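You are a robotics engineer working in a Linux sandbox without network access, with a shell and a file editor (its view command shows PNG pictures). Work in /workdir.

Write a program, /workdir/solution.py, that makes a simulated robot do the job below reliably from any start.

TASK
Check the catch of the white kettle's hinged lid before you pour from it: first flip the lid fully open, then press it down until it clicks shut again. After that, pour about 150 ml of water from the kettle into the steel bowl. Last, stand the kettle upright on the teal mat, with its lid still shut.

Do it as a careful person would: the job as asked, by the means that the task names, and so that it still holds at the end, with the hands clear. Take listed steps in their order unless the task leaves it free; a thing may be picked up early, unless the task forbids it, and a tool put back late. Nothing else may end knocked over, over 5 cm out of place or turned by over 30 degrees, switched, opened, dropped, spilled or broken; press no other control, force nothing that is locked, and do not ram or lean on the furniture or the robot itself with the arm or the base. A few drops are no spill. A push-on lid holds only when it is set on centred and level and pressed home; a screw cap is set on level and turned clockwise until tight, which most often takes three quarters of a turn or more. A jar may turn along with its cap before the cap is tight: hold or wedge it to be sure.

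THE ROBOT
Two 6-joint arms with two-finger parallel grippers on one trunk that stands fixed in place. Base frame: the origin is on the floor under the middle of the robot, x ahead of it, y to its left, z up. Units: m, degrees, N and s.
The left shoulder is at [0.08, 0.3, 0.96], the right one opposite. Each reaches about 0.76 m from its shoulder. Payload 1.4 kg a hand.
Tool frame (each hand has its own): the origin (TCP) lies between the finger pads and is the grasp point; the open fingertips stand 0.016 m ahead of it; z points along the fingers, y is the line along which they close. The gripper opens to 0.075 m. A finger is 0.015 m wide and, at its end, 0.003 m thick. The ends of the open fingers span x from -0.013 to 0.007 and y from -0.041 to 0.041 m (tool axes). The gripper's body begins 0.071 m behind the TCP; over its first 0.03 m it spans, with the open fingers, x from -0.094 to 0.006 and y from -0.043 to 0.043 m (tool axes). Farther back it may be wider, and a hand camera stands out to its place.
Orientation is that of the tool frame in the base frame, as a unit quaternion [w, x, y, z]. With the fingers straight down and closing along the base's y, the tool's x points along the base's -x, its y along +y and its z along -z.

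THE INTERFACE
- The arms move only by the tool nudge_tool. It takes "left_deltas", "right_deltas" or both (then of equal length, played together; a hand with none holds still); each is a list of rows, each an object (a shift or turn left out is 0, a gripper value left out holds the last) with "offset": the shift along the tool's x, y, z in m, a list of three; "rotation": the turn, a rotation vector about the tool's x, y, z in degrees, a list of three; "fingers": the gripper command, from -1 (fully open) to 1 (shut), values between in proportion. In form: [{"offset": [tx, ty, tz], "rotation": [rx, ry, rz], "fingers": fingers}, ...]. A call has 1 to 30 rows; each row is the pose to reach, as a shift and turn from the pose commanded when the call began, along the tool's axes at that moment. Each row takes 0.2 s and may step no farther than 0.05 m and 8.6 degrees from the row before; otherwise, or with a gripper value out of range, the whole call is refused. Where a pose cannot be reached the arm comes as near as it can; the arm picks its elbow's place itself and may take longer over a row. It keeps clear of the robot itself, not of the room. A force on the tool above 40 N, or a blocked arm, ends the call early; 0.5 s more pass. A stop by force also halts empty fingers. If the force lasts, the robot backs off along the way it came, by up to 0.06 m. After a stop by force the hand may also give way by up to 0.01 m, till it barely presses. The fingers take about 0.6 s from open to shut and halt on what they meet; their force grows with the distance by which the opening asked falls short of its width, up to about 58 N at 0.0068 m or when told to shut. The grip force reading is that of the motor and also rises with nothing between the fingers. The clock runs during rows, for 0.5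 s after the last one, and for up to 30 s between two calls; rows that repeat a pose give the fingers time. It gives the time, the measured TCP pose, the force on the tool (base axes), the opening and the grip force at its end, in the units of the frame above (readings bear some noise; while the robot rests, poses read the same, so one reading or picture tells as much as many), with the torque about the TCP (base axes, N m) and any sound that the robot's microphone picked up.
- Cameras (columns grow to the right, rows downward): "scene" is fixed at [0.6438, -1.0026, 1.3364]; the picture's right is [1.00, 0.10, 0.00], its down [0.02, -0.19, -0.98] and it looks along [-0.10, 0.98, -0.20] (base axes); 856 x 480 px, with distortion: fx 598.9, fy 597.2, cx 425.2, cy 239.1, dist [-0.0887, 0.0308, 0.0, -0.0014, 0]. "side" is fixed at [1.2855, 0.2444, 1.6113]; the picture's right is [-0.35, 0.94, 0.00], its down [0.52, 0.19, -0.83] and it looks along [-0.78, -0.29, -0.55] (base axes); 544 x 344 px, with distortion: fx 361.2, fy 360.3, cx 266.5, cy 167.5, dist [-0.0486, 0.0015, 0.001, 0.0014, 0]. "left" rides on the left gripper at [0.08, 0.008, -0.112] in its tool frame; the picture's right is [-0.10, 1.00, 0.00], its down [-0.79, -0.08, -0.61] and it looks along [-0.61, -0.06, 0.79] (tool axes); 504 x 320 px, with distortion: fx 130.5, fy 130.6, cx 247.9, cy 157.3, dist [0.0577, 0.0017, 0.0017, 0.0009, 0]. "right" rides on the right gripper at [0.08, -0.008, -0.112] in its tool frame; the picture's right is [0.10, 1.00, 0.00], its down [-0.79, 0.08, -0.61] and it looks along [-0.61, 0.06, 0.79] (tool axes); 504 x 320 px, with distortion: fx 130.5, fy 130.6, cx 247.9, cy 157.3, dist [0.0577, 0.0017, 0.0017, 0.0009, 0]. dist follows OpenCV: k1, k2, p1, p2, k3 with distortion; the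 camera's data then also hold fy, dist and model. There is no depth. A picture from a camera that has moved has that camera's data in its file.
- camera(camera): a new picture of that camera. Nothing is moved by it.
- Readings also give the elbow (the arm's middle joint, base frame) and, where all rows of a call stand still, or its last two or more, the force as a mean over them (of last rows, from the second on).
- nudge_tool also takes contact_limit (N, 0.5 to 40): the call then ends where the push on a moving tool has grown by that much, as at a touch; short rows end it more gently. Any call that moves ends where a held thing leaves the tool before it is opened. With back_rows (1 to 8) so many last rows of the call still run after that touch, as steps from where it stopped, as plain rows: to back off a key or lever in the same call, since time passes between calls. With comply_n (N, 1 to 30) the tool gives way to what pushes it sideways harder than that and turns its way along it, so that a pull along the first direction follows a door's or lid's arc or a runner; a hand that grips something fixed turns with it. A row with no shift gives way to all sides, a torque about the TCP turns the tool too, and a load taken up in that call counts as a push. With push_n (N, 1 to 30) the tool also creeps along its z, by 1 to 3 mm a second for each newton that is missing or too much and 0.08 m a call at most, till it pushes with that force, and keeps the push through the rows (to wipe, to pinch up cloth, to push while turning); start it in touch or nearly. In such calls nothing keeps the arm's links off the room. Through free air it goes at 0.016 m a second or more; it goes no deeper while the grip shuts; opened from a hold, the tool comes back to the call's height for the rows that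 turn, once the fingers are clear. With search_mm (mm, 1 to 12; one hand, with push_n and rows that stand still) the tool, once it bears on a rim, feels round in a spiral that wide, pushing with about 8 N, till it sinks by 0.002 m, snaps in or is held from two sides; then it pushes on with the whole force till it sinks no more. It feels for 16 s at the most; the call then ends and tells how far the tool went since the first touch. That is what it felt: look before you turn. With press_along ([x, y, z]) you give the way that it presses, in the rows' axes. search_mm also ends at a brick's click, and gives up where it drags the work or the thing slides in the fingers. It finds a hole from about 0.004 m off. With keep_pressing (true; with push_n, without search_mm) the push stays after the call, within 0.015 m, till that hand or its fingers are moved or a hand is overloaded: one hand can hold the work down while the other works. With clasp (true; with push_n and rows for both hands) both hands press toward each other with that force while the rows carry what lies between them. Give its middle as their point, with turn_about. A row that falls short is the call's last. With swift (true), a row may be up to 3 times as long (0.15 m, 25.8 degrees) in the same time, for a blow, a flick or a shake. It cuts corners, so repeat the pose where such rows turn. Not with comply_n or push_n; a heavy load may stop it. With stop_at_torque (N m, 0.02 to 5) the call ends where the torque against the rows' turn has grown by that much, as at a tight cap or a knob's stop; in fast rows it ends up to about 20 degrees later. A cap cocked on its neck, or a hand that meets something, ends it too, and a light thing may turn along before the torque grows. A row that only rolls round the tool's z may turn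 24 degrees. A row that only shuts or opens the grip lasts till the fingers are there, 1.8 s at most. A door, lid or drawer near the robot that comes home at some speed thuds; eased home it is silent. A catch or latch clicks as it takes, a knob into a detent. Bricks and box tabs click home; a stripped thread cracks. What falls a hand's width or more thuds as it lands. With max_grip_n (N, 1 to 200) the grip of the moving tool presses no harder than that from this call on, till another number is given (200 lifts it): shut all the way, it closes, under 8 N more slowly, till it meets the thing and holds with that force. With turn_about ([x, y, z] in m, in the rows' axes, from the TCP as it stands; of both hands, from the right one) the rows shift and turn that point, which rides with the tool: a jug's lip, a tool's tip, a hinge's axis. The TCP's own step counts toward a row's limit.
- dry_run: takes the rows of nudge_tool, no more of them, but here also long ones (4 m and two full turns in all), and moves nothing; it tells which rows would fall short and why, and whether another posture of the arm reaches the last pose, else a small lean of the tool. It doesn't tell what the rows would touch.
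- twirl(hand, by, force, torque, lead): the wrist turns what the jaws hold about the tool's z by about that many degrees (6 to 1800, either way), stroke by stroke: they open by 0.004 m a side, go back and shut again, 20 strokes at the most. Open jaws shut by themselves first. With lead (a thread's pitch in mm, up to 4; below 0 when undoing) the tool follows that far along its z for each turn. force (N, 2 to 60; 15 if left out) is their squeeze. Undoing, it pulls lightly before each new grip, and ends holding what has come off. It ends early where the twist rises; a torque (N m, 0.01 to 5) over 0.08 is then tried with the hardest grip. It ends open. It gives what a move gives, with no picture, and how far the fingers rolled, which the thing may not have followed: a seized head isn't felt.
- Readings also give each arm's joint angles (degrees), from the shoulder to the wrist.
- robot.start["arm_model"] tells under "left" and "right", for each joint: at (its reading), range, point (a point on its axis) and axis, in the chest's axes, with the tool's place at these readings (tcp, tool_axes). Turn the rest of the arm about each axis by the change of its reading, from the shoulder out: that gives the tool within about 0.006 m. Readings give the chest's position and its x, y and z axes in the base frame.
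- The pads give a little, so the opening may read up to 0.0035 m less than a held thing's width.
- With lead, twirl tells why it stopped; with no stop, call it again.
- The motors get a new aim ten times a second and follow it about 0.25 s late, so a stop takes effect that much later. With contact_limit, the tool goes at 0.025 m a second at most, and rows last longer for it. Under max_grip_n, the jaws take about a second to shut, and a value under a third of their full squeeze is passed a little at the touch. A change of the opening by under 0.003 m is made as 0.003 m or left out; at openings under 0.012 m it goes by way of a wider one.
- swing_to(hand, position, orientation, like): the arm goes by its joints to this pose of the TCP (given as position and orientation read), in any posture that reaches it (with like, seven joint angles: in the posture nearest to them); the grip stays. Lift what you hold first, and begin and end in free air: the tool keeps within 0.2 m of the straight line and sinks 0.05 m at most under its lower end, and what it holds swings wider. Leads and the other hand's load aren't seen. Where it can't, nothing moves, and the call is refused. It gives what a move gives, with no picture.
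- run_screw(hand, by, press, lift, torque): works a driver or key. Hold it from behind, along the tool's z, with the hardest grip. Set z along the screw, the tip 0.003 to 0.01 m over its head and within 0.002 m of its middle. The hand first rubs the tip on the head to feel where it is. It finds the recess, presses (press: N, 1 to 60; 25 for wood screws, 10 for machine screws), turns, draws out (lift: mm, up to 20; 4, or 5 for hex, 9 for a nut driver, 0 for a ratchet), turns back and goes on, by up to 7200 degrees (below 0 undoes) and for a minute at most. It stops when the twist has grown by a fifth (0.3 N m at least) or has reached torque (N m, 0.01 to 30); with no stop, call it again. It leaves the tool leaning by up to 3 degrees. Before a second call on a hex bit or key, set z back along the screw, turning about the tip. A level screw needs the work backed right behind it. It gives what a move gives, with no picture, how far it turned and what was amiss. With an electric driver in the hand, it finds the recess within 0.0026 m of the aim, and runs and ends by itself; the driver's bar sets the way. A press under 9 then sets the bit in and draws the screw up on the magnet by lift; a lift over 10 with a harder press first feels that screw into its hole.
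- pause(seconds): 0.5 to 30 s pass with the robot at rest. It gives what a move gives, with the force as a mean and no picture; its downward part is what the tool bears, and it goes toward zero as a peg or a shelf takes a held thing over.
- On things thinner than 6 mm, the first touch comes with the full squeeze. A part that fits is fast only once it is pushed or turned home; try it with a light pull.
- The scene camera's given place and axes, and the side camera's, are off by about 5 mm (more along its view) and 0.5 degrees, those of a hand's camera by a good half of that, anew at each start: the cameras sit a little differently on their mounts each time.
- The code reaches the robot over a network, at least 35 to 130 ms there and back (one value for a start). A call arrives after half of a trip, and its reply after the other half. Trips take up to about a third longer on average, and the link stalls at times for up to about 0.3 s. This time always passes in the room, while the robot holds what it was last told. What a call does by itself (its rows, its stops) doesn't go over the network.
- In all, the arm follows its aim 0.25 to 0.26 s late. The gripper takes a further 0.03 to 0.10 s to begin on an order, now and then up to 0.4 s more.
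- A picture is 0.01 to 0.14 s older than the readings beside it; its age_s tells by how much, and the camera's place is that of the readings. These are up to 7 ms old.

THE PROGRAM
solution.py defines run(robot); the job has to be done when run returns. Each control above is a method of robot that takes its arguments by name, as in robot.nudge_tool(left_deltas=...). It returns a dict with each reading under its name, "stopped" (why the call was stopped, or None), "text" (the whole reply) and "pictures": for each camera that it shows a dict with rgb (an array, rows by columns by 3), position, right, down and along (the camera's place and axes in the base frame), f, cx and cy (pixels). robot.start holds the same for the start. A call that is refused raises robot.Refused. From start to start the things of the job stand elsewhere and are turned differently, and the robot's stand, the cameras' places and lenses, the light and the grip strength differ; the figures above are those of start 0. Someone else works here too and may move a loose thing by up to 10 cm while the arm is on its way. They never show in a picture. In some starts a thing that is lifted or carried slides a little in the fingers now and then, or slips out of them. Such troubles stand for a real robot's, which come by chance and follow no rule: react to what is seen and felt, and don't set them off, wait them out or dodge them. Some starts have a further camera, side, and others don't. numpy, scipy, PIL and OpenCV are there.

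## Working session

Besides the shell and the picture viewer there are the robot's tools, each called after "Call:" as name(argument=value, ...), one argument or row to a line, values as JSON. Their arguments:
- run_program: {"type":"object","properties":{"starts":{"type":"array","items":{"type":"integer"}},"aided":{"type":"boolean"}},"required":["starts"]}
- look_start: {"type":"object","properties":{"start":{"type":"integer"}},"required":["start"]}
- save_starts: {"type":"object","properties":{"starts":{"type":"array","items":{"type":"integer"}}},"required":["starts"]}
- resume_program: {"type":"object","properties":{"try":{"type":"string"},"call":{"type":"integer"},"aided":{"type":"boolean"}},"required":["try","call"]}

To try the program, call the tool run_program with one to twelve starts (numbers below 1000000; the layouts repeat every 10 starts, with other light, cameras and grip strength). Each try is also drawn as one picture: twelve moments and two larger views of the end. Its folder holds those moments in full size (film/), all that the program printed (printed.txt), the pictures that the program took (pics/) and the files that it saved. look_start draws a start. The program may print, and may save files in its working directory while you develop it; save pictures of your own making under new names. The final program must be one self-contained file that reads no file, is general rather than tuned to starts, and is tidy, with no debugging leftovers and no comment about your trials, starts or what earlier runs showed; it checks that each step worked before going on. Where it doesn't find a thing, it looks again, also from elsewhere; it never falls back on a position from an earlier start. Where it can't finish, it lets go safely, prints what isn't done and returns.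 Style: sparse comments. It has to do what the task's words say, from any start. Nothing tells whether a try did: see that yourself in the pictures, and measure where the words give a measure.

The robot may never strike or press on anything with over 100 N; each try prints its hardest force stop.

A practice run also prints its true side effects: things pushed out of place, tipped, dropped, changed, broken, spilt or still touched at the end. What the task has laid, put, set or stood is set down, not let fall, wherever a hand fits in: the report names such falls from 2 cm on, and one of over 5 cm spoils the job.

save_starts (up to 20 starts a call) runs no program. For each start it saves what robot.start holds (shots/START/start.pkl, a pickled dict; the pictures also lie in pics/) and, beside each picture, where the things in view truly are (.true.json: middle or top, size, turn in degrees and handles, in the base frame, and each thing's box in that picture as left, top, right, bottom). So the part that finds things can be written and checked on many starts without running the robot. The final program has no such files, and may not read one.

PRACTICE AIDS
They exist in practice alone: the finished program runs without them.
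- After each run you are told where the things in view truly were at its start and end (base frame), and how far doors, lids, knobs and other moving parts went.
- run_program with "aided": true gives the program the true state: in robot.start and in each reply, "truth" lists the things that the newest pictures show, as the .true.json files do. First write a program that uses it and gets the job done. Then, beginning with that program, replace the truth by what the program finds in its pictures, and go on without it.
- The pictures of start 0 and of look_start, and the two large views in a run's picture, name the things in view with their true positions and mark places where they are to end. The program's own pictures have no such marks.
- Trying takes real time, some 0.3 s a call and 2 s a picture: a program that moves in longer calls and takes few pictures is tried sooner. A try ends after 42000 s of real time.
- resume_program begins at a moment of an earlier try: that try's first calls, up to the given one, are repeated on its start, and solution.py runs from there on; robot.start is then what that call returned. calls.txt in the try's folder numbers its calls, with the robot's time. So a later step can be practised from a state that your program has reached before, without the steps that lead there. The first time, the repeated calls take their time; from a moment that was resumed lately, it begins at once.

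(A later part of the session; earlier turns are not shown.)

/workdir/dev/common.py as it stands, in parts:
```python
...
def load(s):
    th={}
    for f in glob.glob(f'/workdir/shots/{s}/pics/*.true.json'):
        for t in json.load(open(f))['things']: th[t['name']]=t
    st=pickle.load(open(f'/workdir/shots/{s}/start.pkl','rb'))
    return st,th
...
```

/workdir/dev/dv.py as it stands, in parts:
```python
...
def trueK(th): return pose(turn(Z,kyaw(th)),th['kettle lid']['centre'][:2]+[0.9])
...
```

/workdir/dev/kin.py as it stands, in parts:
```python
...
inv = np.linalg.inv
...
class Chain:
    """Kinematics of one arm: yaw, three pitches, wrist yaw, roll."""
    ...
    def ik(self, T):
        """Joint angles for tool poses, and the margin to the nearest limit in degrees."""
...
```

```bash
cd /workdir/dev; cat cam.py fit.py kmodel.py grip0.py common.py dv.py mont.py showshots.py
```

```text
import cv2
class View:
    """A picture with its camera: T takes camera coordinates to the base frame."""

    def __init__(self, pic):
        self.rgb = np.asarray(pic["rgb"])[..., :3]
        axes = np.array([pic["right"], pic["down"], pic["along"]], float).T
        self.T = pose(Rot.from_matrix(axes).as_matrix(), pic["position"])
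        self.f = np.array([pic["f"], pic.get("fy", pic["f"])], float)
        self.c = np.array([pic["cx"], pic["cy"]], float)
        self.dist = np.array(pic.get("dist", [0] * 5), float)
        self.h, self.w = self.rgb.shape[:2]
        gray = cv2.GaussianBlur(self.rgb.astype(np.float32).mean(2), (0, 0), 0.6)
        self.gray = gray / np.float32(np.percentile(gray, 90))
        self.mask = None

    def pixels(self, P):
        """Pixels of points given in camera coordinates."""
        n = P[..., :2] / np.maximum(P[..., 2:], 1e-3)
        x, y = n[..., 0], n[..., 1]
        k1, k2, p1, p2, k3 = self.dist
        r2 = np.minimum(x * x + y * y, 9 if k1 > 0 else 2.5)
        k = 1 + r2 * (k1 + r2 * (k2 + r2 * k3))
        d = np.stack([x * k + 2 * p1 * x * y + p2 * (r2 + 2 * x * x), y * k + p1 * (r2 + 2 * y * y) + 2 * p2 * x * y], -1)
        return d * self.f + self.c

    def project(self, P):
        return self.pixels((np.asarray(P, float) - self.T[:3, 3]) @ self.T[:3, :3])

    def rays(self, uv):
        uv = np.asarray(uv, float)
        n = (uv - self.c) / self.f
        for _ in range(30):
            P = np.concatenate([n, np.ones_like(n[..., :1])], -1)
            n = n + 0.6 * (uv - self.pixels(P)) / self.f
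        return unit(P) @ self.T[:3, :3].T

    def on_plane(self, uv, z):
        d = self.rays(uv)
        return self.T[:3, 3] + d * ((z - self.T[2, 3]) / d[..., 2:])
import cv2


def sample(image, uv):
    uv = np.asarray(uv, np.float32)
    flat = uv.reshape(-1, 2)
    pad = np.zeros((-len(flat) % 1024, 2), np.float32)
    grid = np.concatenate([flat, pad]).reshape(-1, 1024, 2)
    out = cv2.remap(image, grid, None, cv2.INTER_LINEAR, borderMode=cv2.BORDER_REPLICATE)
    return out.reshape((-1,) + image.shape[2:])[:len(flat)].reshape(uv.shape[:-1] + image.shape[2:])


def edges(points, outward, polarity):
    """Outline samples as rows: point, direction across the edge, +1 if brighter that way, 0 if unknown."""
    points = np.asarray(points, float).reshape(-1, 3)
    outward = np.broadcast_to(outward, points.shape)
    return np.column_stack([points, unit(outward), np.full(len(points), polarity)])


def radial(deg):
    a = np.radians(deg)
    return np.stack([np.cos(a), np.sin(a), np.zeros_like(a)], -1)


def limb(profile, eye, polarity, centre=(0, 0, 0)):
    """Silhouette of a body of revolution about z, from its (radius, height) profile."""
    r, z = np.asarray(profile, float).T
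    eye = eye - centre
    nr, nz = unit(np.column_stack([np.gradient(z), -np.gradient(r)])).T
    cos = (nr * r + nz * (z - eye[2])) / (nr * np.hypot(eye[0], eye[1]) + 1e-9)
    ok = np.abs(cos) < 1
    out = []
    for s in (1, -1):
        e = radial(np.degrees(np.arctan2(eye[1], eye[0]) + s * np.arccos(cos[ok])))
        out.append(edges(e * r[ok, None] + np.outer(z[ok], Z) + centre, e * nr[ok, None] + np.outer(nz[ok], Z), polarity))
    return np.concatenate(out)


def tube(line, radius, eye, polarity):
    t = unit(np.gradient(line, axis=0))
    v = eye - line
    across = v - t * np.sum(v * t, 1, keepdims=True)
    d = np.linalg.norm(across, axis=1, keepdims=True)
    ok = d[:, 0] > 0.45 * np.linalg.norm(v, axis=1)
    n0, k = unit(np.cross(t, v)), np.minimum(radius / d, 0.9)
    sides = [s * np.sqrt(1 - k * k) * n0 + k * across / d for s in (1, -1)]
    return np.concatenate([edges((line + radius * n)[ok], n[ok], polarity) for n in sides])


def moved(T, E):
    return np.column_stack([apply(T, E[:, :3]), E[:, 3:6] @ T[:3, :3].T, E[:, 6]])


def match(view, T, E, reach):
    """Looks across each outline sample for the picture's edge: pixel, normal, offset, strength."""
    P, D = apply(T, E[:, :3]), E[:, 3:6] @ T[:3, :3].T
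    uv = view.project(P)
    n = unit(view.project(P + 1e-4 * D) - uv + 1e-12)
    s = np.arange(-reach - 1.5, reach + 1.51, 0.5)
    along = n[:, ::-1] * [1, -1]
    grid = uv[:, None, None] + s[:, None, None] * n[:, None, None] + np.array([-1, 0, 1])[:, None] * along[:, None, None]
    line = sample(view.gray, grid).mean(2)
    g = line[:, 4:] - line[:, :-4]
    g = np.where(E[:, 6:] == 0, np.abs(g), g * E[:, 6:])
    s = s[2:-2]
    peak = (g[:, 1:-1] >= g[:, 2:]) & (g[:, 1:-1] > g[:, :-2])
    k = np.argmax(np.where(peak, np.minimum(g[:, 1:-1], 0.2) * np.exp(-0.7 * (s[1:-1] / reach) ** 2), -1), 1) + 1
    i = np.arange(len(k))
    a, b, c = g[i, k - 1], g[i, k], g[i, k + 1]
    offset = s[k] + 0.25 * np.clip((a - c) / (a - 2 * b + c - 1e-9), -1, 1)
    strength = np.clip((b - 0.015) / 0.07, 0, 1) * peak[i, k - 1]
    return uv, n, offset, strength


def seen(view, T, E):
    P = apply(inv(view.T) @ T, E[:, :3])
    uv = view.pixels(P)
    ok = (P[:, 2] > 0.02) & np.all((uv > 3) & (uv < [view.w - 4, view.h - 4]), 1)
    if view.mask is not None:
        ok &= sample(view.mask, uv) == 0
    return E[ok]


def fit(views, outline, T0, sigma, reaches=(8, 6, 4, 3, 2, 2), start=None, centre=(0, 0, 0)):
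    """Refines a thing's pose against edges. sigma: prior spread of shift (m) and turn (deg) in its own axes.
    Returns the pose, the share of the outline that is confirmed, and the number of samples in view."""
    sigma = np.array(sigma, float) * [1, 1, 1, np.pi / 180, np.pi / 180, np.pi / 180] + 1e-7
    C = pose(np.eye(3), centre)
    at = lambda x: T0 @ C @ pose(Rot.from_rotvec(x[3:]).as_matrix(), x[:3]) @ inv(C)
    x = np.zeros(6)
    if start is not None:
        D = inv(T0 @ C) @ start @ C
        x = np.concatenate([D[:3, 3], Rot.from_matrix(D[:3, :3]).as_rotvec()])
    for reach in reaches:
        T = at(x)
        J, r, w = [], [], []
        for view in views:
            E = seen(view, T, outline(apply(inv(T), view.T[:3, 3])))
            if len(E):
                uv, n, offset, strength = match(view, T, E, reach)
                J.append(np.stack([np.sum((view.project(apply(at(x + d), E[:, :3])) - uv) * n, 1) / 1e-5 for d in np.eye(6) * 1e-5], 1))
                r.append(offset)
                w.append(strength)
        if not J:
            return T, 0.0, 0
        J, r, w = np.concatenate(J), np.concatenate(r), np.concatenate(w)
        dx = np.zeros(6)
        for scale in np.array([0.8, 0.5, 0.3, 0.3]) * reach:
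            W = 0.3 * w / (1 + ((r - J @ dx) / scale) ** 2) ** 2
            dx = np.linalg.solve((J.T * W) @ J + np.diag(sigma ** -2.0), (J.T * W) @ r - x / sigma ** 2)
        x = x + dx
    return at(x), float(np.mean(w * np.exp(-0.5 * ((r - J @ dx) / 0.7) ** 2))), len(r)
PAR = {'r0': 0.0778, 'r1': 0.0706, 'r2': 0.061, 'zf': 0.0137, 'rf': 0.079, 'zr': 0.1929, 'rr': 0.0584, 'rl': 0.0579, 'zl': 0.2, 'dome': 0.0107, 'hr': 0.0108, 'h0z': 0.1768, 'h1x': 0.1199, 'h1z': 0.1796, 'h2x': 0.1289, 'h2z': 0.0495, 'h3z': 0.034, 'c1': 0.029, 'c2': 0.0269, 'kx': -0.016, 'kr': 0.0117, 'kz': 0.221, 'kh': 0.005, 'tip': 0.082, 'tipz': 0.195, 'g0': -113., 'g1': -95., 'gz0': 0.035, 'gz1': 0.148}

def handle_line(p):
    A, B, C, D = [np.array([x, 0, z]) for x, z in [(0.063, p['h0z']), (p['h1x'], p['h1z']), (p['h2x'], p['h2z']), (0.076, p['h3z'])]]
    def corner(A, B, C, c):
        t = np.linspace(0, 1, 6)[:, None]
        a, b = B + c * unit(A - B), B + c * unit(C - B)
        return (1 - t) ** 2 * a + 2 * t * (1 - t) * B + t * t * b
    u, v = corner(A, B, C, p['c1']), corner(B, C, D, p['c2'])
    return np.concatenate([np.linspace(A, u[0], 6)[1:-1], u, np.linspace(u[-1], v[0], 14)[1:-1], v, np.linspace(v[-1], D, 5)[1:-1]])

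def body_r(p, z):
    t = (z - 0.02) / 0.16
    return p['r0'] * (1 - t) * (1 - 2 * t) + 4 * p['r1'] * t * (1 - t) + p['r2'] * t * (2 * t - 1)

def hidden(p, P, eye, line):
    Q = P[:, None] + unit(eye - P)[:, None] * np.r_[0.006:0.2:0.006][:, None]
    r, z = np.hypot(Q[..., 0], Q[..., 1]), Q[..., 2]
    body = (z > 0.001) & (z < 0.197 + 0.012 * (1 - (r / 0.058) ** 2)) & (r < np.interp(z, [0.02, 0.1, 0.18], [p['r0'], p['r1'], p['r2']]) - 0.0015)
    d = unit(eye - P)
    v = line[None] - P[:, None]
    t = np.sum(v * d[:, None], 2)
    bar = (t > 0.012) & (np.sum(v * v, 2) - t * t < 0.0115 ** 2)
    return body.any(1) | bar.any(1)

def kettle_all(p, eye):
    line = handle_line(p)
    a = np.arange(0, 360, 6.)
    e = radial(a)
    z = np.linspace(0.025, 0.165, 18)
    parts = [limb(np.column_stack([body_r(p, z), z]), eye, 0)]
    def ring(r, z, pol, sel=slice(None), up=False):
        P = e * r + z * Z
        t = np.cross(Z, e); n = unit(np.cross(t, eye - P))
        n *= np.sign(np.sum(n * (Z if up else (e - Z)), 1, keepdims=True) + 1e-9)
        return edges(P[sel], n[sel], pol)
    parts.append(ring(p['rf'], 0, 1))
    parts.append(ring(p['r0'], p['zf'], 1, up=True))
    parts.append(ring(p['rr'], p['zr'], -1, np.abs(a - 180) > 35, up=True))
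    parts.append(tube(line, p['hr'], eye, 1))
    t = np.radians(np.linspace(-80, 85, 12))
    parts.append(limb(np.column_stack([p['kr'] * np.cos(t) ** 0.6, p['kz'] + p['kh'] * np.sin(t)]), eye, 1, np.array([p['kx'], 0, 0])))
    r = np.linspace(1, 0.1, 30)
    parts.append(limb(np.column_stack([p['rl'] * r, p['zl'] + p['dome'] * (1 - r * r)]), eye, 1))
    P = e * p['rl'] + p['zl'] * Z
    n = unit(np.cross(np.cross(Z, e), eye - P)); n *= np.sign(np.sum(n * (e + Z), 1, keepdims=True))
    far = (np.sum((eye - P) * e, 1) < 0) & (np.abs(a - 180) > 45) & (np.sum((eye - P) * (0.42 * e + Z), 1) > 0)
    parts.append(edges(P[far], n[far], 1))
    z = np.linspace(p['gz0'] + 0.005, p['gz1'] - 0.005, 10)
    for g, s in ((p['g0'], -1), (p['g1'], 1)):
        E = edges(radial(g + 0 * z) * (body_r(p, z)[:, None] + 0.0005) + np.outer(z, Z), s * np.cross(Z, radial(g)), 1)
        parts.append(E if unit(eye - E[5, :3]) @ radial(g) > 0.35 else E[:0])
    ids = np.concatenate([np.full(len(x), i) for i, x in enumerate(parts)])
    return np.concatenate(parts), ids, line

def kettle_outline(eye, p=PAR):
    E, ids, line = kettle_all(p, eye)
    return E[~hidden(p, E[:, :3], eye, line)]
def hand_view(pic, tool, opening):
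    v = View(pic)
    v.mask = np.zeros((v.h, v.w), np.uint8)
    blocks = [[(x, y, z) for x in (-0.095, 0.008) for y in (-0.05, 0.05) for z in (-0.1, -0.06)] + [(x, y, -0.16) for x in (-0.07, -0.01) for y in (-0.03, 0.03)]]
    for s in (1, -1):
        blocks.append([(x, s * (opening / 2 + y), z) for x, y, z in [(0.003, 0, 0.017), (-0.011, 0, 0.017), (0.003, 0.004, 0.017), (-0.011, 0.004, 0.017),
                      (0.008, 0, -0.07), (0.008, 0.032, -0.07), (-0.095, 0, -0.06), (-0.095, 0.025, -0.06)]])
    for b in blocks:
        cv2.fillConvexPoly(v.mask, cv2.convexHull(v.project(apply(tool, b)).round().astype(np.int32)), 255)
    v.mask = cv2.dilate(v.mask, np.ones((9, 9), np.uint8))
    return v
import json,glob,pickle,numpy as np
np.set_printoptions(precision=4,suppress=True,linewidth=170)
def load(s):
    th={}
    for f in glob.glob(f'/workdir/shots/{s}/pics/*.true.json'):
        for t in json.load(open(f))['things']: th[t['name']]=t
    st=pickle.load(open(f'/workdir/shots/{s}/start.pkl','rb'))
    return st,th
def kyaw(th):
    k=th['kettle'];l=th['kettle lid']
    d=np.array(k['handles'][0][:2])-l['centre'][:2]
    return np.degrees(np.arctan2(d[1],d[0]))
from kin import *
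from common import *
for f in('cam.py','fit.py','kmodel.py'): exec(open('/workdir/dev/'+f).read())
from mont import mont
def overlay(v,T,outline,size=420,half=None,centre=(0.02,0,0.11),label=''):
    c=v.project(apply(T,centre));half=half or int(0.17*v.f[0]/np.linalg.norm(apply(T,centre)-v.T[:3,3]))
    x0,y0=int(c[0]-half),int(c[1]-half);S=size/(2*half)
    M=np.array([[S,0,-x0*S],[0,S,-y0*S]],float)
    im=cv2.warpAffine(v.rgb[...,::-1],M,(size,size),flags=cv2.INTER_CUBIC);im=((im/255.)**0.8*255).astype('uint8')
    E=seen(v,T,outline(apply(inv(T),v.T[:3,3])))
    if len(E):
        uv,n,o,w=match(v,T,E,2)
        for u,oo,ww in zip(uv,o,w):
            cv2.circle(im,tuple(np.round((u-[x0,y0])*S).astype(int)),1,(0,255,0) if ww>0.3 and abs(oo)<0.8 else (0,0,255),-1)
    cv2.putText(im,label,(3,14),0,0.45,(0,255,255),1)
    return im
def trueK(th): return pose(turn(Z,kyaw(th)),th['kettle lid']['centre'][:2]+[0.9])
ALL=[0,1,2,3,4,5,6,7,8,9,10,11,13,14,15,16,17,18,19]
#!/usr/bin/env python3
# mont.py out cols scale files[:x0,y0,x1,y1]...
import sys,cv2,numpy as np,os
def mont(ims,cols,out):
    h=max(i.shape[0] for i in ims);w=max(i.shape[1] for i in ims)
    ims=[cv2.copyMakeBorder(i,0,h-i.shape[0],0,w-i.shape[1],0) for i in ims]
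    while len(ims)%cols: ims.append(np.zeros_like(ims[0]))
    cv2.imwrite(out,np.vstack([np.hstack(ims[i:i+cols]) for i in range(0,len(ims),cols)]))
if __name__=='__main__':
    out,cols,width=sys.argv[1],int(sys.argv[2]),int(sys.argv[3])
    ims=[]
    for f in sys.argv[4:]:
        f,*c=f.split(':');im=cv2.imread(f)
        if c:
            x0,y0,x1,y1=map(int,c[0].split(','));im=im[y0:y1,x0:x1]
        s=width/im.shape[1];im=cv2.resize(im,None,fx=s,fy=s,interpolation=cv2.INTER_CUBIC if s>1 else cv2.INTER_AREA)
        cv2.putText(im,os.path.basename(f)[:-4],(3,14),0,0.45,(0,255,255),1);ims.append(im)
    mont(ims,cols,out)
from dv import *
import sys
exec(open('grip0.py').read())
S=pickle.load(open(glob.glob(f'/workdir/runs/{sys.argv[1]}*/shots.pkl')[0],'rb'))
idx=[int(i) for i in sys.argv[2:]] or range(len(S))
ims=[]
for i in idx:
    s=S[i];v=hand_view(s['pic'],s['tool'],s['gap'])
    c=v.project(apply(s['tool'],[0,0,0]))
    im=overlay(v,s['K'],kettle_outline,size=420,half=90,centre=apply(inv(s['K'])@s['tool'],[0.04,0,0]),label=str(i)+s['tag'])
    ims.append(im)
mont(ims,4,'../tmp/a.png')
```

View /workdir/start0/pics/000_scene.png

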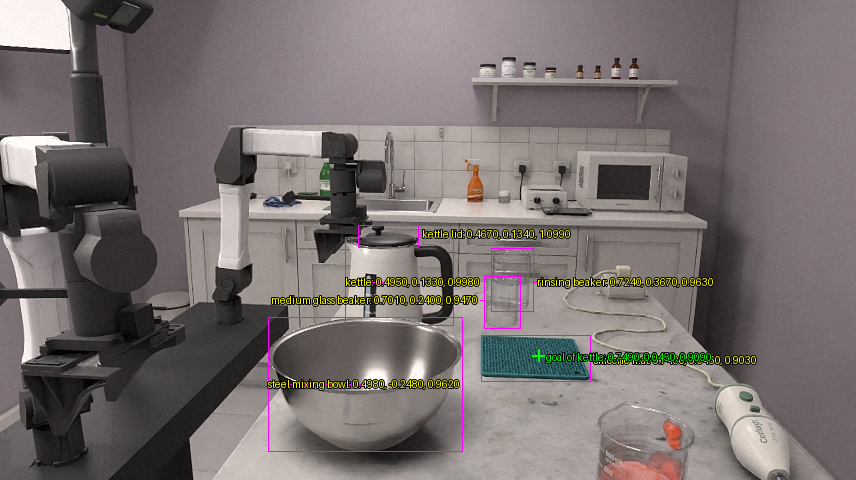

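```bash
cd /workdir; ls runs/012_start7 runs/012_start7/pics; cat runs/012_start7/printed.txt | cut -c1-250; cat runs/012_start7/calls.txt | cut -c1-200
```

```text
runs/012_start7:
calls.txt
film
film.png
pics
printed.txt
shots.pkl
solution.py

runs/012_start7/pics:
000_left.json
000_left.png
000_right.json
000_right.png
000_scene.json
000_scene.png
000_side.json
000_side.png
005_left.json
005_left.png
009_left.json
009_left.png
013_left.json
013_left.png
018_left.json
018_left.png
020_left.json
020_left.png
022_scene.json
022_scene.png
025_scene.json
025_scene.png
028_scene.json
028_scene.png
031_scene.json
031_scene.png
034_scene.json
034_scene.png
037_scene.json
037_scene.png
040_scene.json
040_scene.png
043_scene.json
043_scene.png
046_scene.json
046_scene.png
049_scene.json
049_scene.png
050_left.json
050_left.png
055_scene.json
055_scene.png
060_scene.json
060_scene.png
063_scene.json
063_scene.png
066_scene.json
066_scene.png
069_scene.json
069_scene.png
070_right.json
070_right.png
   look  0.69 141 K [0.4335 0.1713 0.8817] up [0.0095 0.0411 0.9991] tool in K [ 0.1541 -0.0921  0.1862] z [-0.0302  0.9647 -0.2617]
   look  0.54 129 K [0.4401 0.1746 0.884 ] up [0.0172 0.0427 0.9989] tool in K [ 0.1381 -0.0593  0.1026] z [-0.0839  0.9646 -0.2499]
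   look  0.65 106 K [0.436  0.1762 0.8851] up [0.0273 0.049  0.9984] tool in K [ 0.1264 -0.0332  0.0931] z [ 0.0475  0.9666 -0.2517]
   look  0.7 65 K [0.4345 0.1775 0.8862] up [0.0394 0.0437 0.9983] tool in K [0.1267 0.0096 0.0895] z [ 0.0485  0.9658 -0.2547]
handle     t=18.4 l p=[0.4103 0.0571 0.9821] dp=[-3.8775  2.5075 -3.5257] dr=[ 0.1  0.6 -0.3] F=[-3.8, 3.4, 0.9] M=[-0.22, -0.06, -0.12] gap=0.0216 gf=58.9 stop=None
      lid -0.0 [0.424, 0.177, 1.099] [[0.427, 0.193, 1.122]]
      kettle {'centre': [0.418, 0.15, 0.998], 'yaw': -102.0, 'tilt': 0, 'foot_top_z': [0.9, 1.096], 'handles': [[0.399, 0.058, 1.013]]}
   look  0.54 45 K [0.4322 0.1779 0.8864] up [0.0494 0.042  0.9979] tool in K [0.1272 0.0089 0.0893] z [ 0.0683  0.9669 -0.2459]
held     dp [-4.  3. -4.] dq [-0.1 -0.7  1.0  0.3 -0.4  0.1] tau [-0.07 -0.47  0.80  0.19  0.11  0.03] Jz [-0.40 -0.43 -0.21  0.01  0.01] F [-3.8, 3.0, 0.1] gap 0.0216 lid -0.0 [0.424, 0.177, 1.099] tilt 0 foot 0.9
      >> left 21.0 [] off 0.022 2.9 [ 40.9  -5.5 137.7 -22.7 108.9  14.1]
h=20     dp [ -5.   2. -21.] dq [-0.1  1.3  1.4  0.5 -0.7  1.1] tau [ 0.08  1.66  1.54  0.27 -0.25  0.27] Jz [-0.40 -0.43 -0.21  0.01  0.01] F [1.0, -0.5, -6.3] gap 0.0213 lid -0.0 [0.427, 0.175, 1.101] tilt 2 foot 0.899
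      >> left 23.5 [] off 0.04 6.3 [ 40.8  -6.8 134.9 -15.3 108.   15.3]
h=40     dp [-11.   2. -38.] dq [ 0.0  2.0  2.0  2.4 -1.5  2.3] tau [-0.17  3.51  3.57  1.20 -0.31  0.43] Jz [-0.40 -0.43 -0.20  0.02  0.01] F [1.3, -0.1, -10.8] gap 0.0213 lid -0.0 [0.429, 0.174, 1.104] tilt 5 foot 0.898
      >> left 26.0 [] off 0.058 9.5 [ 40.8  -7.6 132.1  -8.3 107.3  16.4]
h=60     dp [-16.   3. -55.] dq [-0.1  2.7  2.7  4.5 -2.2  3.5] tau [-0.33  3.96  4.27  1.46 -0.36  0.67] Jz [-0.39 -0.43 -0.19  0.02  0.01] F [0.9, 0.4, -12.1] gap 0.0213 lid -0.0 [0.43, 0.173, 1.107] tilt 8 foot 0.897
      >> left 28.6 [] off 0.075 12.7 [ 40.8  -8.3 129.2  -1.4 106.5  17.7]
h=80     dp [-22.   4. -72.] dq [-0.1  3.0  3.6  6.4 -3.0  4.7] tau [-0.37  4.45  4.92  1.75 -0.45  0.80] Jz [-0.39 -0.43 -0.19  0.02  0.01] F [0.6, 0.5, -13.2] gap 0.0216 lid -0.0 [0.43, 0.172, 1.109] tilt 11 foot 0.897
      >> left 31.1 [] off 0.079 13.5 [ 40.8  -8.8 125.2   3.8 105.9  18. ]
h=100    dp [-22.   2. -75.] dq [-0.1  3.2  3.7  6.9 -3.6  5.0] tau [-0.37  4.54  5.05  1.71 -0.51  0.90] Jz [-0.39 -0.43 -0.18  0.02  0.01] F [0.6, 0.5, -13.6] gap 0.0216 lid -0.0 [0.432, 0.17, 1.125] tilt 12 foot 0.913
      >> left 33.4 [] off 0.078 13.5 [ 40.7  -9.1 120.8   8.5 105.9  18. ]
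h=120    dp [-20.   1. -75.] dq [-0.1  3.2  3.6  7.0 -3.6  5.0] tau [-0.33  4.79  5.17  1.70 -0.57  0.91] Jz [-0.39 -0.43 -0.18  0.02  0.01] F [1.1, 0.1, -14.0] gap 0.0216 lid -0.0 [0.434, 0.168, 1.145] tilt 12 foot 0.933
      >> left 35.7 [] off 0.072 13.8 [ 40.8  -9.1 123.8   5.7 105.9  18.1]
h=100    dp [-23.   2. -69.] dq [-0.1  2.9  2.3  8.8 -3.6  5.1] tau [-0.04  2.90  2.37  0.48 -0.62  0.94] Jz [-0.39 -0.43 -0.18  0.02  0.01] F [2.7, -2.0, -8.3] gap 0.0216 lid -0.0 [0.432, 0.17, 1.131] tilt 12 foot 0.919
      >> left 38.0 [] off 0.081 14.1 [ 40.7  -9.2 121.    8.6 105.4  18.2]
h=120    dp [-22.   0. -77.] dq [-0.2  3.1  3.8  7.1 -4.1  5.2] tau [-0.35  4.76  5.18  1.76 -0.59  0.87] Jz [-0.39 -0.43 -0.18  0.02  0.01] F [1.1, 0.3, -13.8] gap 0.0213 lid -0.0 [0.439, 0.167, 1.139] tilt 12 foot 0.928
      >> left 40.4 [] off 0.074 14.1 [ 40.8  -9.2 123.9   5.7 105.5  18.2]
h=100    dp [-24.   2. -70.] dq [-0.1  2.8  2.4  8.8 -4.0  5.2] tau [-0.13  2.96  2.61  0.63 -0.61  0.93] Jz [-0.39 -0.43 -0.18  0.02  0.01] F [2.4, -1.4, -8.5] gap 0.0213 lid -0.0 [0.437, 0.169, 1.127] tilt 12 foot 0.915
   look  0.63 48 K [0.3965 0.1791 0.9206] up [0.26   0.0078 0.9656] tool in K [0.1273 0.0049 0.0895] z [ 0.0756  0.9607 -0.2671]
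      >> left 43.2 [] off 0.067 12.6 [ 40.7  -8.1 100.1  26.9 105.2  18.2]
      >> left 47.6 [] off 0.101 21.2 [67.9 22.1 79.9 22.6 69.3  3.9]
over     dp [-20.  27. -95.] dq [ 0.1  2.7  4.1 11.9 -1.1  5.3] tau [ 0.47  5.69  6.37  3.38 -0.52  0.99] Jz [-0.51 -0.42 -0.16 -0.04  0.01] F [-3.2, 7.0, -12.1] gap 0.0213 lid -0.0 [0.337, -0.23, 1.133] tilt 19 foot 0.913
           t=52.5 r p=[ 0.5364 -0.3488  1.1092] dp=[-3.0429 -1.5836  1.1924] dr=[-0.4 -0.3 -0.7] F=[-7.3, 1.4, -5.1] M=[-0.03, 0.01, -0.09] gap=0.075 gf=0.0 stop=None
      lid -0.0 [0.337, -0.231, 1.133] [[0.356, -0.235, 1.154]]
      kettle {'centre': [0.294, -0.205, 1.041], 'yaw': -172.0, 'tilt': 19, 'foot_top_z': [0.913, 1.17], 'handles': [[0.205, -0.223, 1.066]]}
      >> left 55.1 [] off 0.092 18.6 [67.3 25.9 65.5 30.8 64.  21.2]
t=20     dp [-12.  12. -90.] dq [ 0.3  3.3  4.0  9.7 -0.6  3.2] tau [ 1.62  7.00  7.14  3.74 -0.70  0.52] Jz [-0.52 -0.41 -0.16 -0.05  0.02] F [-4.6, 6.9, -15.6] gap 0.0211 lid -0.0 [0.342, -0.24, 1.141] tilt 29 foot 0.914
      >> left 58.6 [] off 0.087 17.8 [64.9 29.4 56.6 34.5 59.5 34.5]
t=35     dp [ -5.   6. -87.] dq [0.3 3.2 4.0 9.7 0.8 1.8] tau [ 1.60  6.14  6.04  3.21 -0.53  0.27] Jz [-0.53 -0.40 -0.16 -0.05  0.03] F [-4.6, 6.2, -14.2] gap 0.0211 lid -0.0 [0.355, -0.233, 1.135] tilt 41 foot 0.916
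      >> left 61.7 [] off 0.082 16.6 [62.4 30.1 58.  30.1 56.  43.4]
t=45     dp [ -0.   2. -82.] dq [0.2 3.3 3.1 9.7 1.6 0.7] tau [-0.03  4.59  3.54  1.44  0.16  0.23] Jz [-0.53 -0.40 -0.16 -0.06  0.04] F [-0.2, 0.5, -8.8] gap 0.0211 lid -0.0 [0.368, -0.226, 1.113] tilt 49 foot 0.907
      >> left 64.4 [] off 0.085 17.0 [61.6 30.7 58.  29.6 54.8 46.3]
t=48     dp [ -0.   2. -85.] dq [ 0.3  3.3  3.3 10.2  1.8  0.4] tau [ 0.99  5.75  5.28  2.58 -0.23  0.05] Jz [-0.53 -0.40 -0.15 -0.06  0.04] F [-3.1, 4.4, -12.5] gap 0.0211 lid -0.0 [0.371, -0.224, 1.104] tilt 52 foot 0.902
      >> left 67.0 ['left hand out of reach, approached as far as the arm can: row 3 (row 3: the arm would meet the other arm; short by 0.004 m and 2.0 degrees)'] off 0.087 16.3 [61.5 30.9 58.  29.5 54.7 46.8]
Traceback (most recent call last):
  File "solution.py", line 528, in run
    L.go(P(t), deg=1); jlog(L, f't={t}'); snap(robot, 'right')
    ~~~~^^^^^^^^^^^^^
  File "solution.py", line 162, in go
    return self.rows(poses, **kw)
           ~~~~~~~~~^^^^^^^^^^^^^
  File "solution.py", line 150, in rows
    raise RuntimeError(self.r['text'])
RuntimeError: time_s: 67.0
left_position: [0.2168, -0.2444, 1.1345]
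left_orientation: [0.075, 0.258, 0.792, -0.549]
left_wrist_force: [-3.8, 7.3, -13.4]
left_moment: [-0.28, 0.61, 0.04]
left_finger_gap: 0.0211
left_grip_force: 58.6
left_joint angles: [61.5, 30.9, 0.0, 58.0, 29.5, 54.7, 46.8]
left_elbow: [0.1341, 0.1629, 1.187]
left hand out of reach, approached as far as the arm can: row 3 (row 3: the arm would meet the other arm; short by 0.004 m and 2.0 degrees)
right_position: [0.5367, -0.3485, 1.1096]
right_orientation: [0.353, -0.122, 0.916, 0.145]
right_wrist_force: [-5.8, 1.2, -4.3]
right_moment: [0.02, -0.02, -0.11]
right_finger_gap: 0.075
right_grip_force: 0.2
right_joint angles: [-14.0, 33.0, 0.0, 38.0, 73.3, 60.6, -19.7]
right_elbow: [0.2191, -0.34, 1.1812]
left joints allow a turn about the tool's z of: [0.0, 0.0]
chest position: [0.0001, -0.0, 0.96]
chest axes: [[1.0, 0.0, -0.0001], [0.0, 1.0, 0.0001], [0.0001, -0.0001, 1.0]]
1 3.3 s nudge_tool
2 6.3 s nudge_tool
3 9.3 s nudge_tool
4 9.4 s camera
5 10.8 s nudge_tool
6 11.6 s nudge_tool
7 11.7 s camera
8 12.8 s nudge_tool
9 13.5 s nudge_tool
10 14.3 s nudge_tool
11 14.4 s camera
12 15.5 s nudge_tool
13 16.2 s nudge_tool
14 17.1 s nudge_tool
15 17.1 s camera
16 18.4 s nudge_tool
17 18.5 s camera
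18 19.7 s pause
19 19.8 s camera
20 21.0 s nudge_tool
21 22.2 s pause
22 22.3 s camera
23 23.5 s nudge_tool
24 24.7 s pause
25 24.8 s camera
26 26.0 s nudge_tool
27 27.2 s pause
28 27.3 s camera
29 28.6 s nudge_tool
30 29.8 s pause
31 29.9 s camera
32 31.1 s nudge_tool
33 32.3 s pause
34 32.4 s camera
35 33.4 s nudge_tool
36 34.6 s pause
37 34.7 s camera
38 35.7 s nudge_tool
39 36.9 s pause
40 37.0 s camera
41 38.0 s nudge_tool
42 39.3 s pause
43 39.4 s camera
44 40.4 s nudge_tool
45 41.5 s pause
46 41.6 s camera
47 41.8 s camera
48 43.2 s nudge_tool
49 47.6 s nudge_tool
50 48.8 s pause
51 48.9 s camera
52 52.5 s nudge_tool
53 55.1 s nudge_tool
54 56.3 s pause
55 56.4 s camera
56 58.6 s nudge_tool
57 59.8 s pause
58 59.9 s camera
59 61.7 s nudge_tool
60 62.9 s pause
61 63.0 s camera
62 64.4 s nudge_tool
63 65.6 s pause
64 65.7 s camera
65 65.8 s camera
66 67.0 s nudge_tool
```

View /workdir/runs/012_start7/film.png

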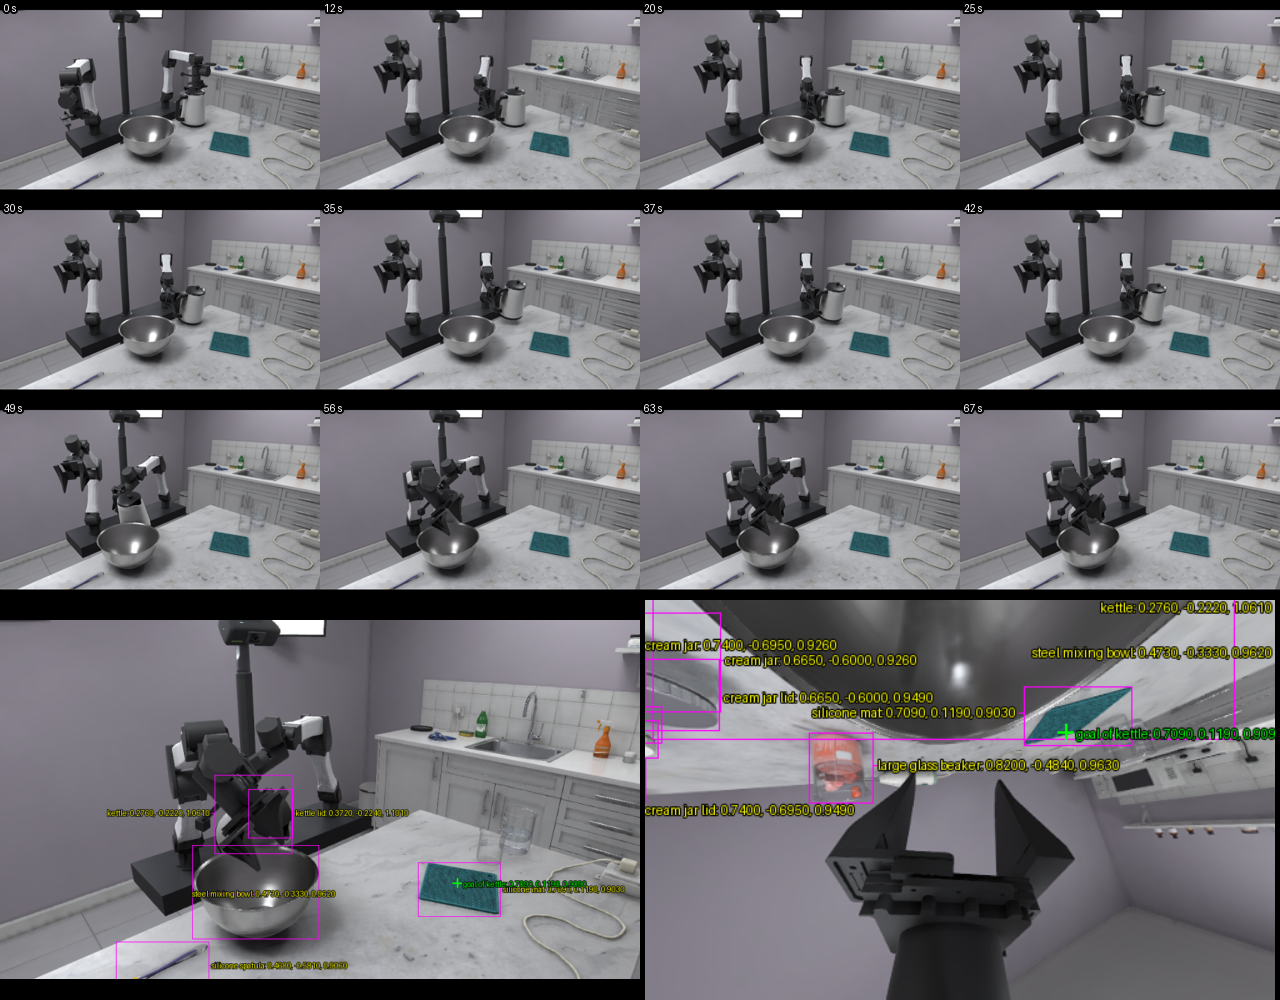

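```bash
cd /workdir; python3 -c "
import pickle,json
s=pickle.load(open('shots/7/start.pkl','rb'))
print(json.dumps(s['arm_model']['left']))
print(s['text'])
"; cat shots/7/pics/000_scene.true.json | python3 -c "
import json,sys
d=json.load(sys.stdin)
for k,v in d.items():
    if k=='things':
        for t in v: print(t)
    else: print(k,v)"
```

```text
{"at": [0.41, 4.81, 0.0, 87.44, 87.68, 90.57, -0.14], "range": [[-148.0, 173.0], [-88.0, 118.0], [0.0, 0.0], [2.0, 175.0], [-88.0, 88.0], [2.0, 178.0], [-118.0, 118.0]], "point": [[0.06, 0.3, -0.0409], [0.08, 0.2998, 0.0], [0.08, 0.2998, 0.0], [0.1021, 0.2997, 0.2631], [0.3493, 0.2979, 0.3134], [0.3889, 0.2977, 0.2394], [0.3494, 0.2983, 0.2041]], "axis": [[0.0, 0.0, -1.0], [0.0071, 1.0, 0.0], [0.0, 0.0, 0.0], [0.0071, 1.0, 0.0], [0.0071, 1.0, 0.0], [1.0, -0.0071, 0.0012], [-0.0013, -0.0099, 1.0]], "slides": [false, false, false, false, false, false, false], "tcp": [0.3056, 0.3, 0.0731], "tool_axes": [[-1.0, 0.0096, -0.0012], [0.0095, 0.9999, 0.0099], [0.0013, 0.0099, -1.0]]}
time_s: 0.0
left_position: [0.3056, 0.2999, 1.0331]
left_orientation: [0.001, 0.004, 1.0, 0.005]
left_wrist_force: [-0.5, -0.2, 0.0]
left_moment: [0.02, -0.02, 0.01]
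left_finger_gap: 0.075
left_grip_force: 0.0
left_joint angles: [0.4, 4.8, 0.0, 87.4, 87.7, 90.6, -0.1]
left_elbow: [0.1021, 0.2999, 1.223]
right_position: [0.2373, -0.4635, 1.0349]
right_orientation: [0.001, 0.001, 1.0, -0.005]
right_wrist_force: [0.0, 1.0, -0.4]
right_moment: [-0.01, 0.03, -0.02]
right_finger_gap: 0.075
right_grip_force: 0.1
right_joint angles: [-36.2, 1.3, 0.0, 90.7, 87.5, 90.4, -36.1]
right_elbow: [0.081, -0.315, 1.2239]
chest position: [0.0, 0.0001, 0.96]
chest axes: [[1.0, 0.0, 0.0], [0.0, 1.0, 0.0], [0.0, 0.0, 1.0]]
time_s 0.0
{'name': 'kettle lid', 'centre': [0.424, 0.178, 1.099], 'handles': [[0.427, 0.194, 1.122]], 'moves': 'turns', 'axis': [0.98, -0.22, 0.0], 'pivot': [0.411, 0.121, 1.099], 'now': -0.0, 'shut_open': [0.0, 82.0], 'box': [494, 205, 548, 228]}
{'name': 'kettle', 'centre': [0.417, 0.15, 0.998], 'size': [0.219, 0.156, 0.196], 'yaw': -102.0, 'tilt': 0, 'foot_top_z': [0.9, 1.096], 'handles': [[0.397, 0.059, 1.013]], 'box': [468, 213, 551, 315]}
{'name': 'steel mixing bowl', 'centre': [0.461, -0.22, 0.962], 'size': [0.26, 0.256, 0.125], 'yaw': -34.0, 'tilt': 0, 'foot_top_z': [0.9, 1.025], 'box': [316, 281, 470, 392]}
{'name': 'silicone mat', 'centre': [0.709, 0.119, 0.903], 'size': [0.185, 0.185, 0.006], 'yaw': -155.0, 'tilt': 0, 'foot_top_z': [0.9, 0.906], 'box': [559, 324, 669, 396]}
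{'name': 'kettle switch', 'centre': [0.318, 0.148, 0.922], 'handles': [[0.313, 0.146, 0.926]], 'moves': 'turns', 'axis': [0.3, -0.95, 0.0], 'pivot': [0.355, 0.159, 0.922], 'now': -0.0, 'shut_open': [0.0, 14.0], 'box': [466, 280, 484, 286]}
{'name': 'silicone spatula', 'centre': [0.468, -0.581, 0.906], 'size': [0.241, 0.025, 0.012], 'yaw': -90.0, 'tilt': 0, 'foot_top_z': [0.899, 0.913], 'box': [155, 430, 279, 492]}
{'name': 'medium glass beaker', 'centre': [0.701, 0.312, 0.947], 'size': [0.084, 0.075, 0.095], 'yaw': -102.0, 'tilt': 0, 'foot_top_z': [0.9, 0.995], 'box': [637, 275, 679, 329]}
{'name': 'rinsing beaker', 'centre': [0.724, 0.439, 0.963], 'size': [0.105, 0.092, 0.127], 'yaw': -82.0, 'tilt': 0, 'foot_top_z': [0.9, 1.027], 'box': [667, 248, 720, 315]}
```

```bash
cd /workdir/dev; cat > t_off.py <<'E'
from dv import *
exec(open('rob0.py').read())
for f in sorted(glob.glob('../runs/*/shots.pkl')):
    s0=int(f.split('start')[1].split('/')[0])
    try: st,th=load(s0)
    except Exception: st,th=load(s0%10)
    K=trueK(th); S=pickle.load(open(f,'rb'))
    print(f)
    for s in S:
        side='left' if abs(Chain(st,'left').ik(s['tool'])[0]-s['q']).max()<3 else 'right'
        c=Chain(st,side)
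        true=K@inv(s['K'])@s['tool']
        d=c.ik(true)[0]-c.ik(s['tool'])[0]
        print(side[0],np.round(s['q']).astype(int),'dq',np.round(d,1),'dp',np.round((true[:3,3]-s['tool'][:3,3])*1000),'model',np.round(c.ik(s['tool'])[0]-s['q'],1),s['gap'])
E
python3 t_off.py
```

```text
../runs/003_start0/shots.pklTraceback (most recent call last):
  File "/workdir/dev/t_off.py", line 10, in <module>
    side='left' if abs(Chain(st,'left').ik(s['tool'])[0]-s['q']).max()<3 else 'right'
                                           ~^^^^^^^^
TypeError: tuple indices must be integers or slices, not str
```

```bash
cd /workdir/dev; sed -i 's/    print(f)/    print(f)\n    if not isinstance(S[0],dict): continue/' t_off.py; python3 t_off.py
```

```text
../runs/003_start0/shots.pkl
../runs/004_start2/shots.pkl
l [ 14   2  57  77 102  12] dq [ 2.1 -2.2  5.2 -2.1  2.9 -1.9] dp [ -5.  -2. -10.] model [-0.1  0.1 -0.1  0.   0.1 -0. ] 0.075
l [ 9 19 44 72 96 11] dq [ 1.3 -0.5  2.4 -0.3  0.9 -3.1] dp [-4. -5. -9.] model [ 0.  -0.   0.2 -0.1 -0.  -0. ] 0.075
l [ 9 14 57 64 98 12] dq [ 1.5 -0.4  2.1 -0.2  1.8 -2.7] dp [-4. -3. -9.] model [-0.1 -0.   0.1 -0.1 -0.1 -0.1] 0.045
l [ 9 13 62 60 97 12] dq [ 1.6 -0.4  2.  -0.3  1.9 -2.5] dp [-4. -4. -9.] model [-0.1 -0.   0.  -0.  -0.1 -0.1] 0.045
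l [ 9 13 62 60 97 12] dq [ 1.8 -0.4  2.1 -0.3  1.8 -2.8] dp [-4. -5. -9.] model [-0.  -0.   0.  -0.1 -0.  -0. ] 0.0224
l [ 21 -32 116  16 115   8] dq [ 4.9 -0.2  1.9 -0.5  7.2 -1.6] dp [ -6.  -6. -11.] model [-0.  -0.   0.   0.  -0.1  0. ] 0.0
l [ 32 -41 116  26 125  10] dq [ 7.5  3.2 -0.3  0.7 11.8 -0.4] dp [ -1.  -9. -10.] model [-0.   0.  -0.1  0.2 -0.  -0. ] 0.049
../runs/005_start2/shots.pkl
l [ 14   2  57  77 102  12] dq [ 2.1 -2.2  5.2 -2.1  2.9 -1.9] dp [ -5.  -2. -10.] model [-0.1  0.1 -0.1  0.   0.1 -0. ] 0.075
l [ 9 18 48 69 97 11] dq [ 1.5  0.6  0.4  0.9  1.  -3.3] dp [-3. -6. -8.] model [-0.1 -0.1  0.1 -0.1 -0.  -0.1] 0.045
l [ 9 13 60 61 98 12] dq [ 1.3  2.9 -3.2  3.6  1.  -2.9] dp [-1. -5. -9.] model [-0.  -0.1  0.2 -0.1 -0.1 -0.1] 0.045
l [ 9 10 69 55 98 12] dq [ 1.2  2.4 -2.4  3.   0.9 -3. ] dp [-1. -4. -9.] model [ 0.   0.1 -0.1  0.2  0.1  0. ] 0.045
l [ 9 10 68 55 97 12] dq [ 1.6  3.  -3.2  3.5  0.8 -3.4] dp [  0.  -8. -10.] model [-0.1 -0.1  0.1 -0.1  0.1  0.1] 0.0226
../runs/005_start32/shots.pkl
l [ 14   3  56  76 101  12] dq [ 1.1  1.2 -0.5  1.6  1.9 -2.2] dp [-1.  1. -7.] model [-0.1  0.   0.  -0.   0.  -0. ] 0.0751
l [ 9 16 52 66 97 12] dq [ 0.9  1.6 -1.5  2.4  0.6 -3.5] dp [-2. -2. -9.] model [-0.1  0.1 -0.1  0.  -0.1 -0.1] 0.0451
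l [ 9 12 62 59 98 12] dq [ 1.2  0.3  0.8  0.7  1.2 -3.2] dp [-3. -3. -9.] model [-0.   0.1 -0.   0.   0.1 -0.1] 0.0451
l [ 9 12 66 57 98 12] dq [ 1.1  0.5  0.4  1.   1.1 -3.2] dp [-4. -2. -9.] model [ 0.   0.  -0.1  0.1  0.1  0.1] 0.0451
l [ 9 12 66 57 97 12] dq [ 1.3  0.8  0.1  1.2  1.3 -3.3] dp [-3. -3. -9.] model [ 0.  -0.   0.  -0.1  0.1 -0.1] 0.0226
../runs/006_start4/shots.pkl
r [ -6 -14 138  39  64 -24] dq [ 0.6 -0.3 -1.   1.5 -0.2  0.1] dp [-0.  3.  5.] model [-0.   0.1 -0.1 -0.  -0.1  0. ] 0.0751
r [ 14 -16 132  -6  60 -12] dq [-1.4 -3.   2.8 -1.1 -1.9 -3.1] dp [-8. -8.  3.] model [-0.   0.1 -0.1  0.2 -0.1 -0.1] 0.0751
r [ 20  -2 125 -11  66  -7] dq [-0.7 -3.6  3.   0.2 -0.9 -3.8] dp [-11. -10.   3.] model [ 0.1 -0.  -0.  -0.   0.  -0.1] 0.049
r [ 22   4 120 -14  68  -5] dq [-0.8 -3.6  3.8 -0.4 -0.4 -4. ] dp [-10. -13.   0.] model [ 0.   0.  -0.1  0.1 -0.   0. ] 0.049
r [ 22   5 120 -14  67  -7] dq [-1.9 -0.8  3.1 -2.6 -4.6 -4.5] dp [-5. -9. -6.] model [-0.  0.  0. -0.  0.  0.] 0.0207
l [28 30 20 87 87 -1] dq [  5.1 -16.8  27.4 -16.6   7.8   6.5] dp [-24.  -9.  12.] model [ 0.  -0.2  0.4 -0.2  0.   0. ] 0.0751
l [26 41 17 83 82 -6] dq [  3.9 -15.7  26.6 -15.6   6.4   5.3] dp [-19. -10.  13.] model [ 0.   0.5 -0.9  0.5 -0.1 -0.1] 0.0449
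l [26 43 17 79 81 -6] dq [  3.7 -13.4  22.  -11.8   7.4   6. ] dp [-21.  -6.  12.] model [-0.1 -1.3  2.5 -1.3 -0.1 -0.1] 0.0449
l [25 43 18 81 84 -7] dq [ 2.7 -4.2  4.2 -0.9  4.8  2.1] dp [-15.  -5.  15.] model [ 0.   0.2 -0.3  0.2 -0.  -0.1] 0.0445
l [26 43 19 80 83 -7] dq [ 2.5  0.5 -4.1  4.2  4.5  1.5] dp [-11.  -6.  13.] model [-0.   0.3 -0.7  0.3 -0.  -0. ] 0.0
l [26 45 14 80 81 -6] dq [ 3.2  0.3 -2.1  3.6  6.1  3.2] dp [-10. -10.   8.] model [ 0.  -1.2  2.4 -1.3  0.1 -0. ] 0.0
r [ 22   6 123 -22  67  -4] dq [-1.6 -0.5  4.3 -5.6 -4.5 -4.6] dp [-6. -7. -6.] model [ 0.1 -0.   0.1 -0.2  0.1  0.1] 0.019
../runs/010_start4/shots.pkl
r [ 11 -22 120  16  59 -12] dq [-2.7 -3.9  2.   1.6 -2.4 -3.8] dp [-12. -15.   3.] model [ 0.1  0.  -0.1  0.   0.2  0. ] 0.0751
r [ 17 -12 127  -2  63  -8] dq [-1.6 -4.2  2.7  1.3 -1.2 -3.8] dp [-12. -14.   2.] model [-0.  -0.1  0.1 -0.1 -0.  -0. ] 0.0751
r [ 20  -1 121  -8  66  -6] dq [-1.2 -3.6  3.3  0.2 -1.  -3.8] dp [-11. -13.   1.] model [ 0.   0.  -0.1 -0.   0.1 -0. ] 0.049
r [ 23   5 116  -8  70  -5] dq [-0.8 -4.2  4.2 -0.  -0.  -4. ] dp [-12. -16.   0.] model [ 0.   0.  -0.1  0.1 -0.1 -0.1] 0.049
r [ 24   5 116  -8  68  -6] dq [-0.5 -1.9  5.1 -3.7 -1.9 -3.6] dp [-11.  -6. -10.] model [-0.1 -0.  -0.1 -0.  -0.1  0.1] 0.0194
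l [28 -4 89 26 84 -2] dq [ 3.9 -8.1 12.3 -9.6  5.4  1.8] dp [-26.  -3.  -3.] model [ 0.   0.  -0.1  0.   0.  -0.1] 0.0751
l [27 14 72 28 82 -4] dq [  2.7 -10.   17.6 -15.5   3.1   1.7] dp [-26.  -5.   3.] model [ 0.   0.  -0.1  0.1 -0.   0.1] 0.0449
l [27 15 74 28 82 -4] dq [  3.   -9.   15.1 -12.8   3.8   2.1] dp [-25.  -6.   4.] model [-0.   0.   0.1 -0.  -0.   0. ] 0.0449
l [27 14 79 24 82 -4] dq [ 3.5 -8.2 12.7 -9.8  5.4  2.9] dp [-27.  -6.   4.] model [-0.   0.  -0.2  0.2  0.2  0. ] 0.0449
l [27 14 79 24 82 -4] dq [ 4.1 -7.7 11.5 -7.8  7.4  4. ] dp [-28.  -5.   3.] model [-0.  -0.1  0.  -0.1  0.  -0. ] 0.0224
../runs/012_start7/shots.pkl
l [ 64 -24 131   6 138  21] dq [ 3.4  2.7 -5.2  5.7  5.7  1.5] dp [-6. -6. 12.] model [-0.   0.  -0.1 -0.  -0.1 -0. ] 0.075
l [ 53 -20 149 -20 126  18] dq [ 6.6  6.1 -7.7  6.2 14.4  4.3] dp [ -2. -15.  10.] model [-0.   0.1  0.1 -0.1 -0.1  0. ] 0.0491
l [ 44 -16 149 -27 111  13] dq [ 6.3  2.5 -4.   3.  12.5  0.7] dp [ -3. -10.   8.] model [-0.   0.1  0.  -0.1 -0.  -0.1] 0.0491
l [ 41  -5 140 -28 109  13] dq [ 4.5  0.4 -1.5  1.   9.3 -0.8] dp [-5. -5.  7.] model [ 0.1  0.  -0.  -0.1  0.1 -0. ] 0.0491
l [ 41  -5 140 -28 109  13] dq [ 4.2  0.1 -0.6 -0.5  8.2 -1.6] dp [-6. -5.  7.] model [-0.   0.  -0.1 -0.  -0.  -0. ] 0.0216
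l [ 41  -9 124   6 106  18] dq [  4.5   3.3  15.3 -31.7  11.5  -7.3] dp [ 10.  -3. -26.] model [-0.1  0.1 -0.1  0.1 -0.2  0. ] 0.0213
```

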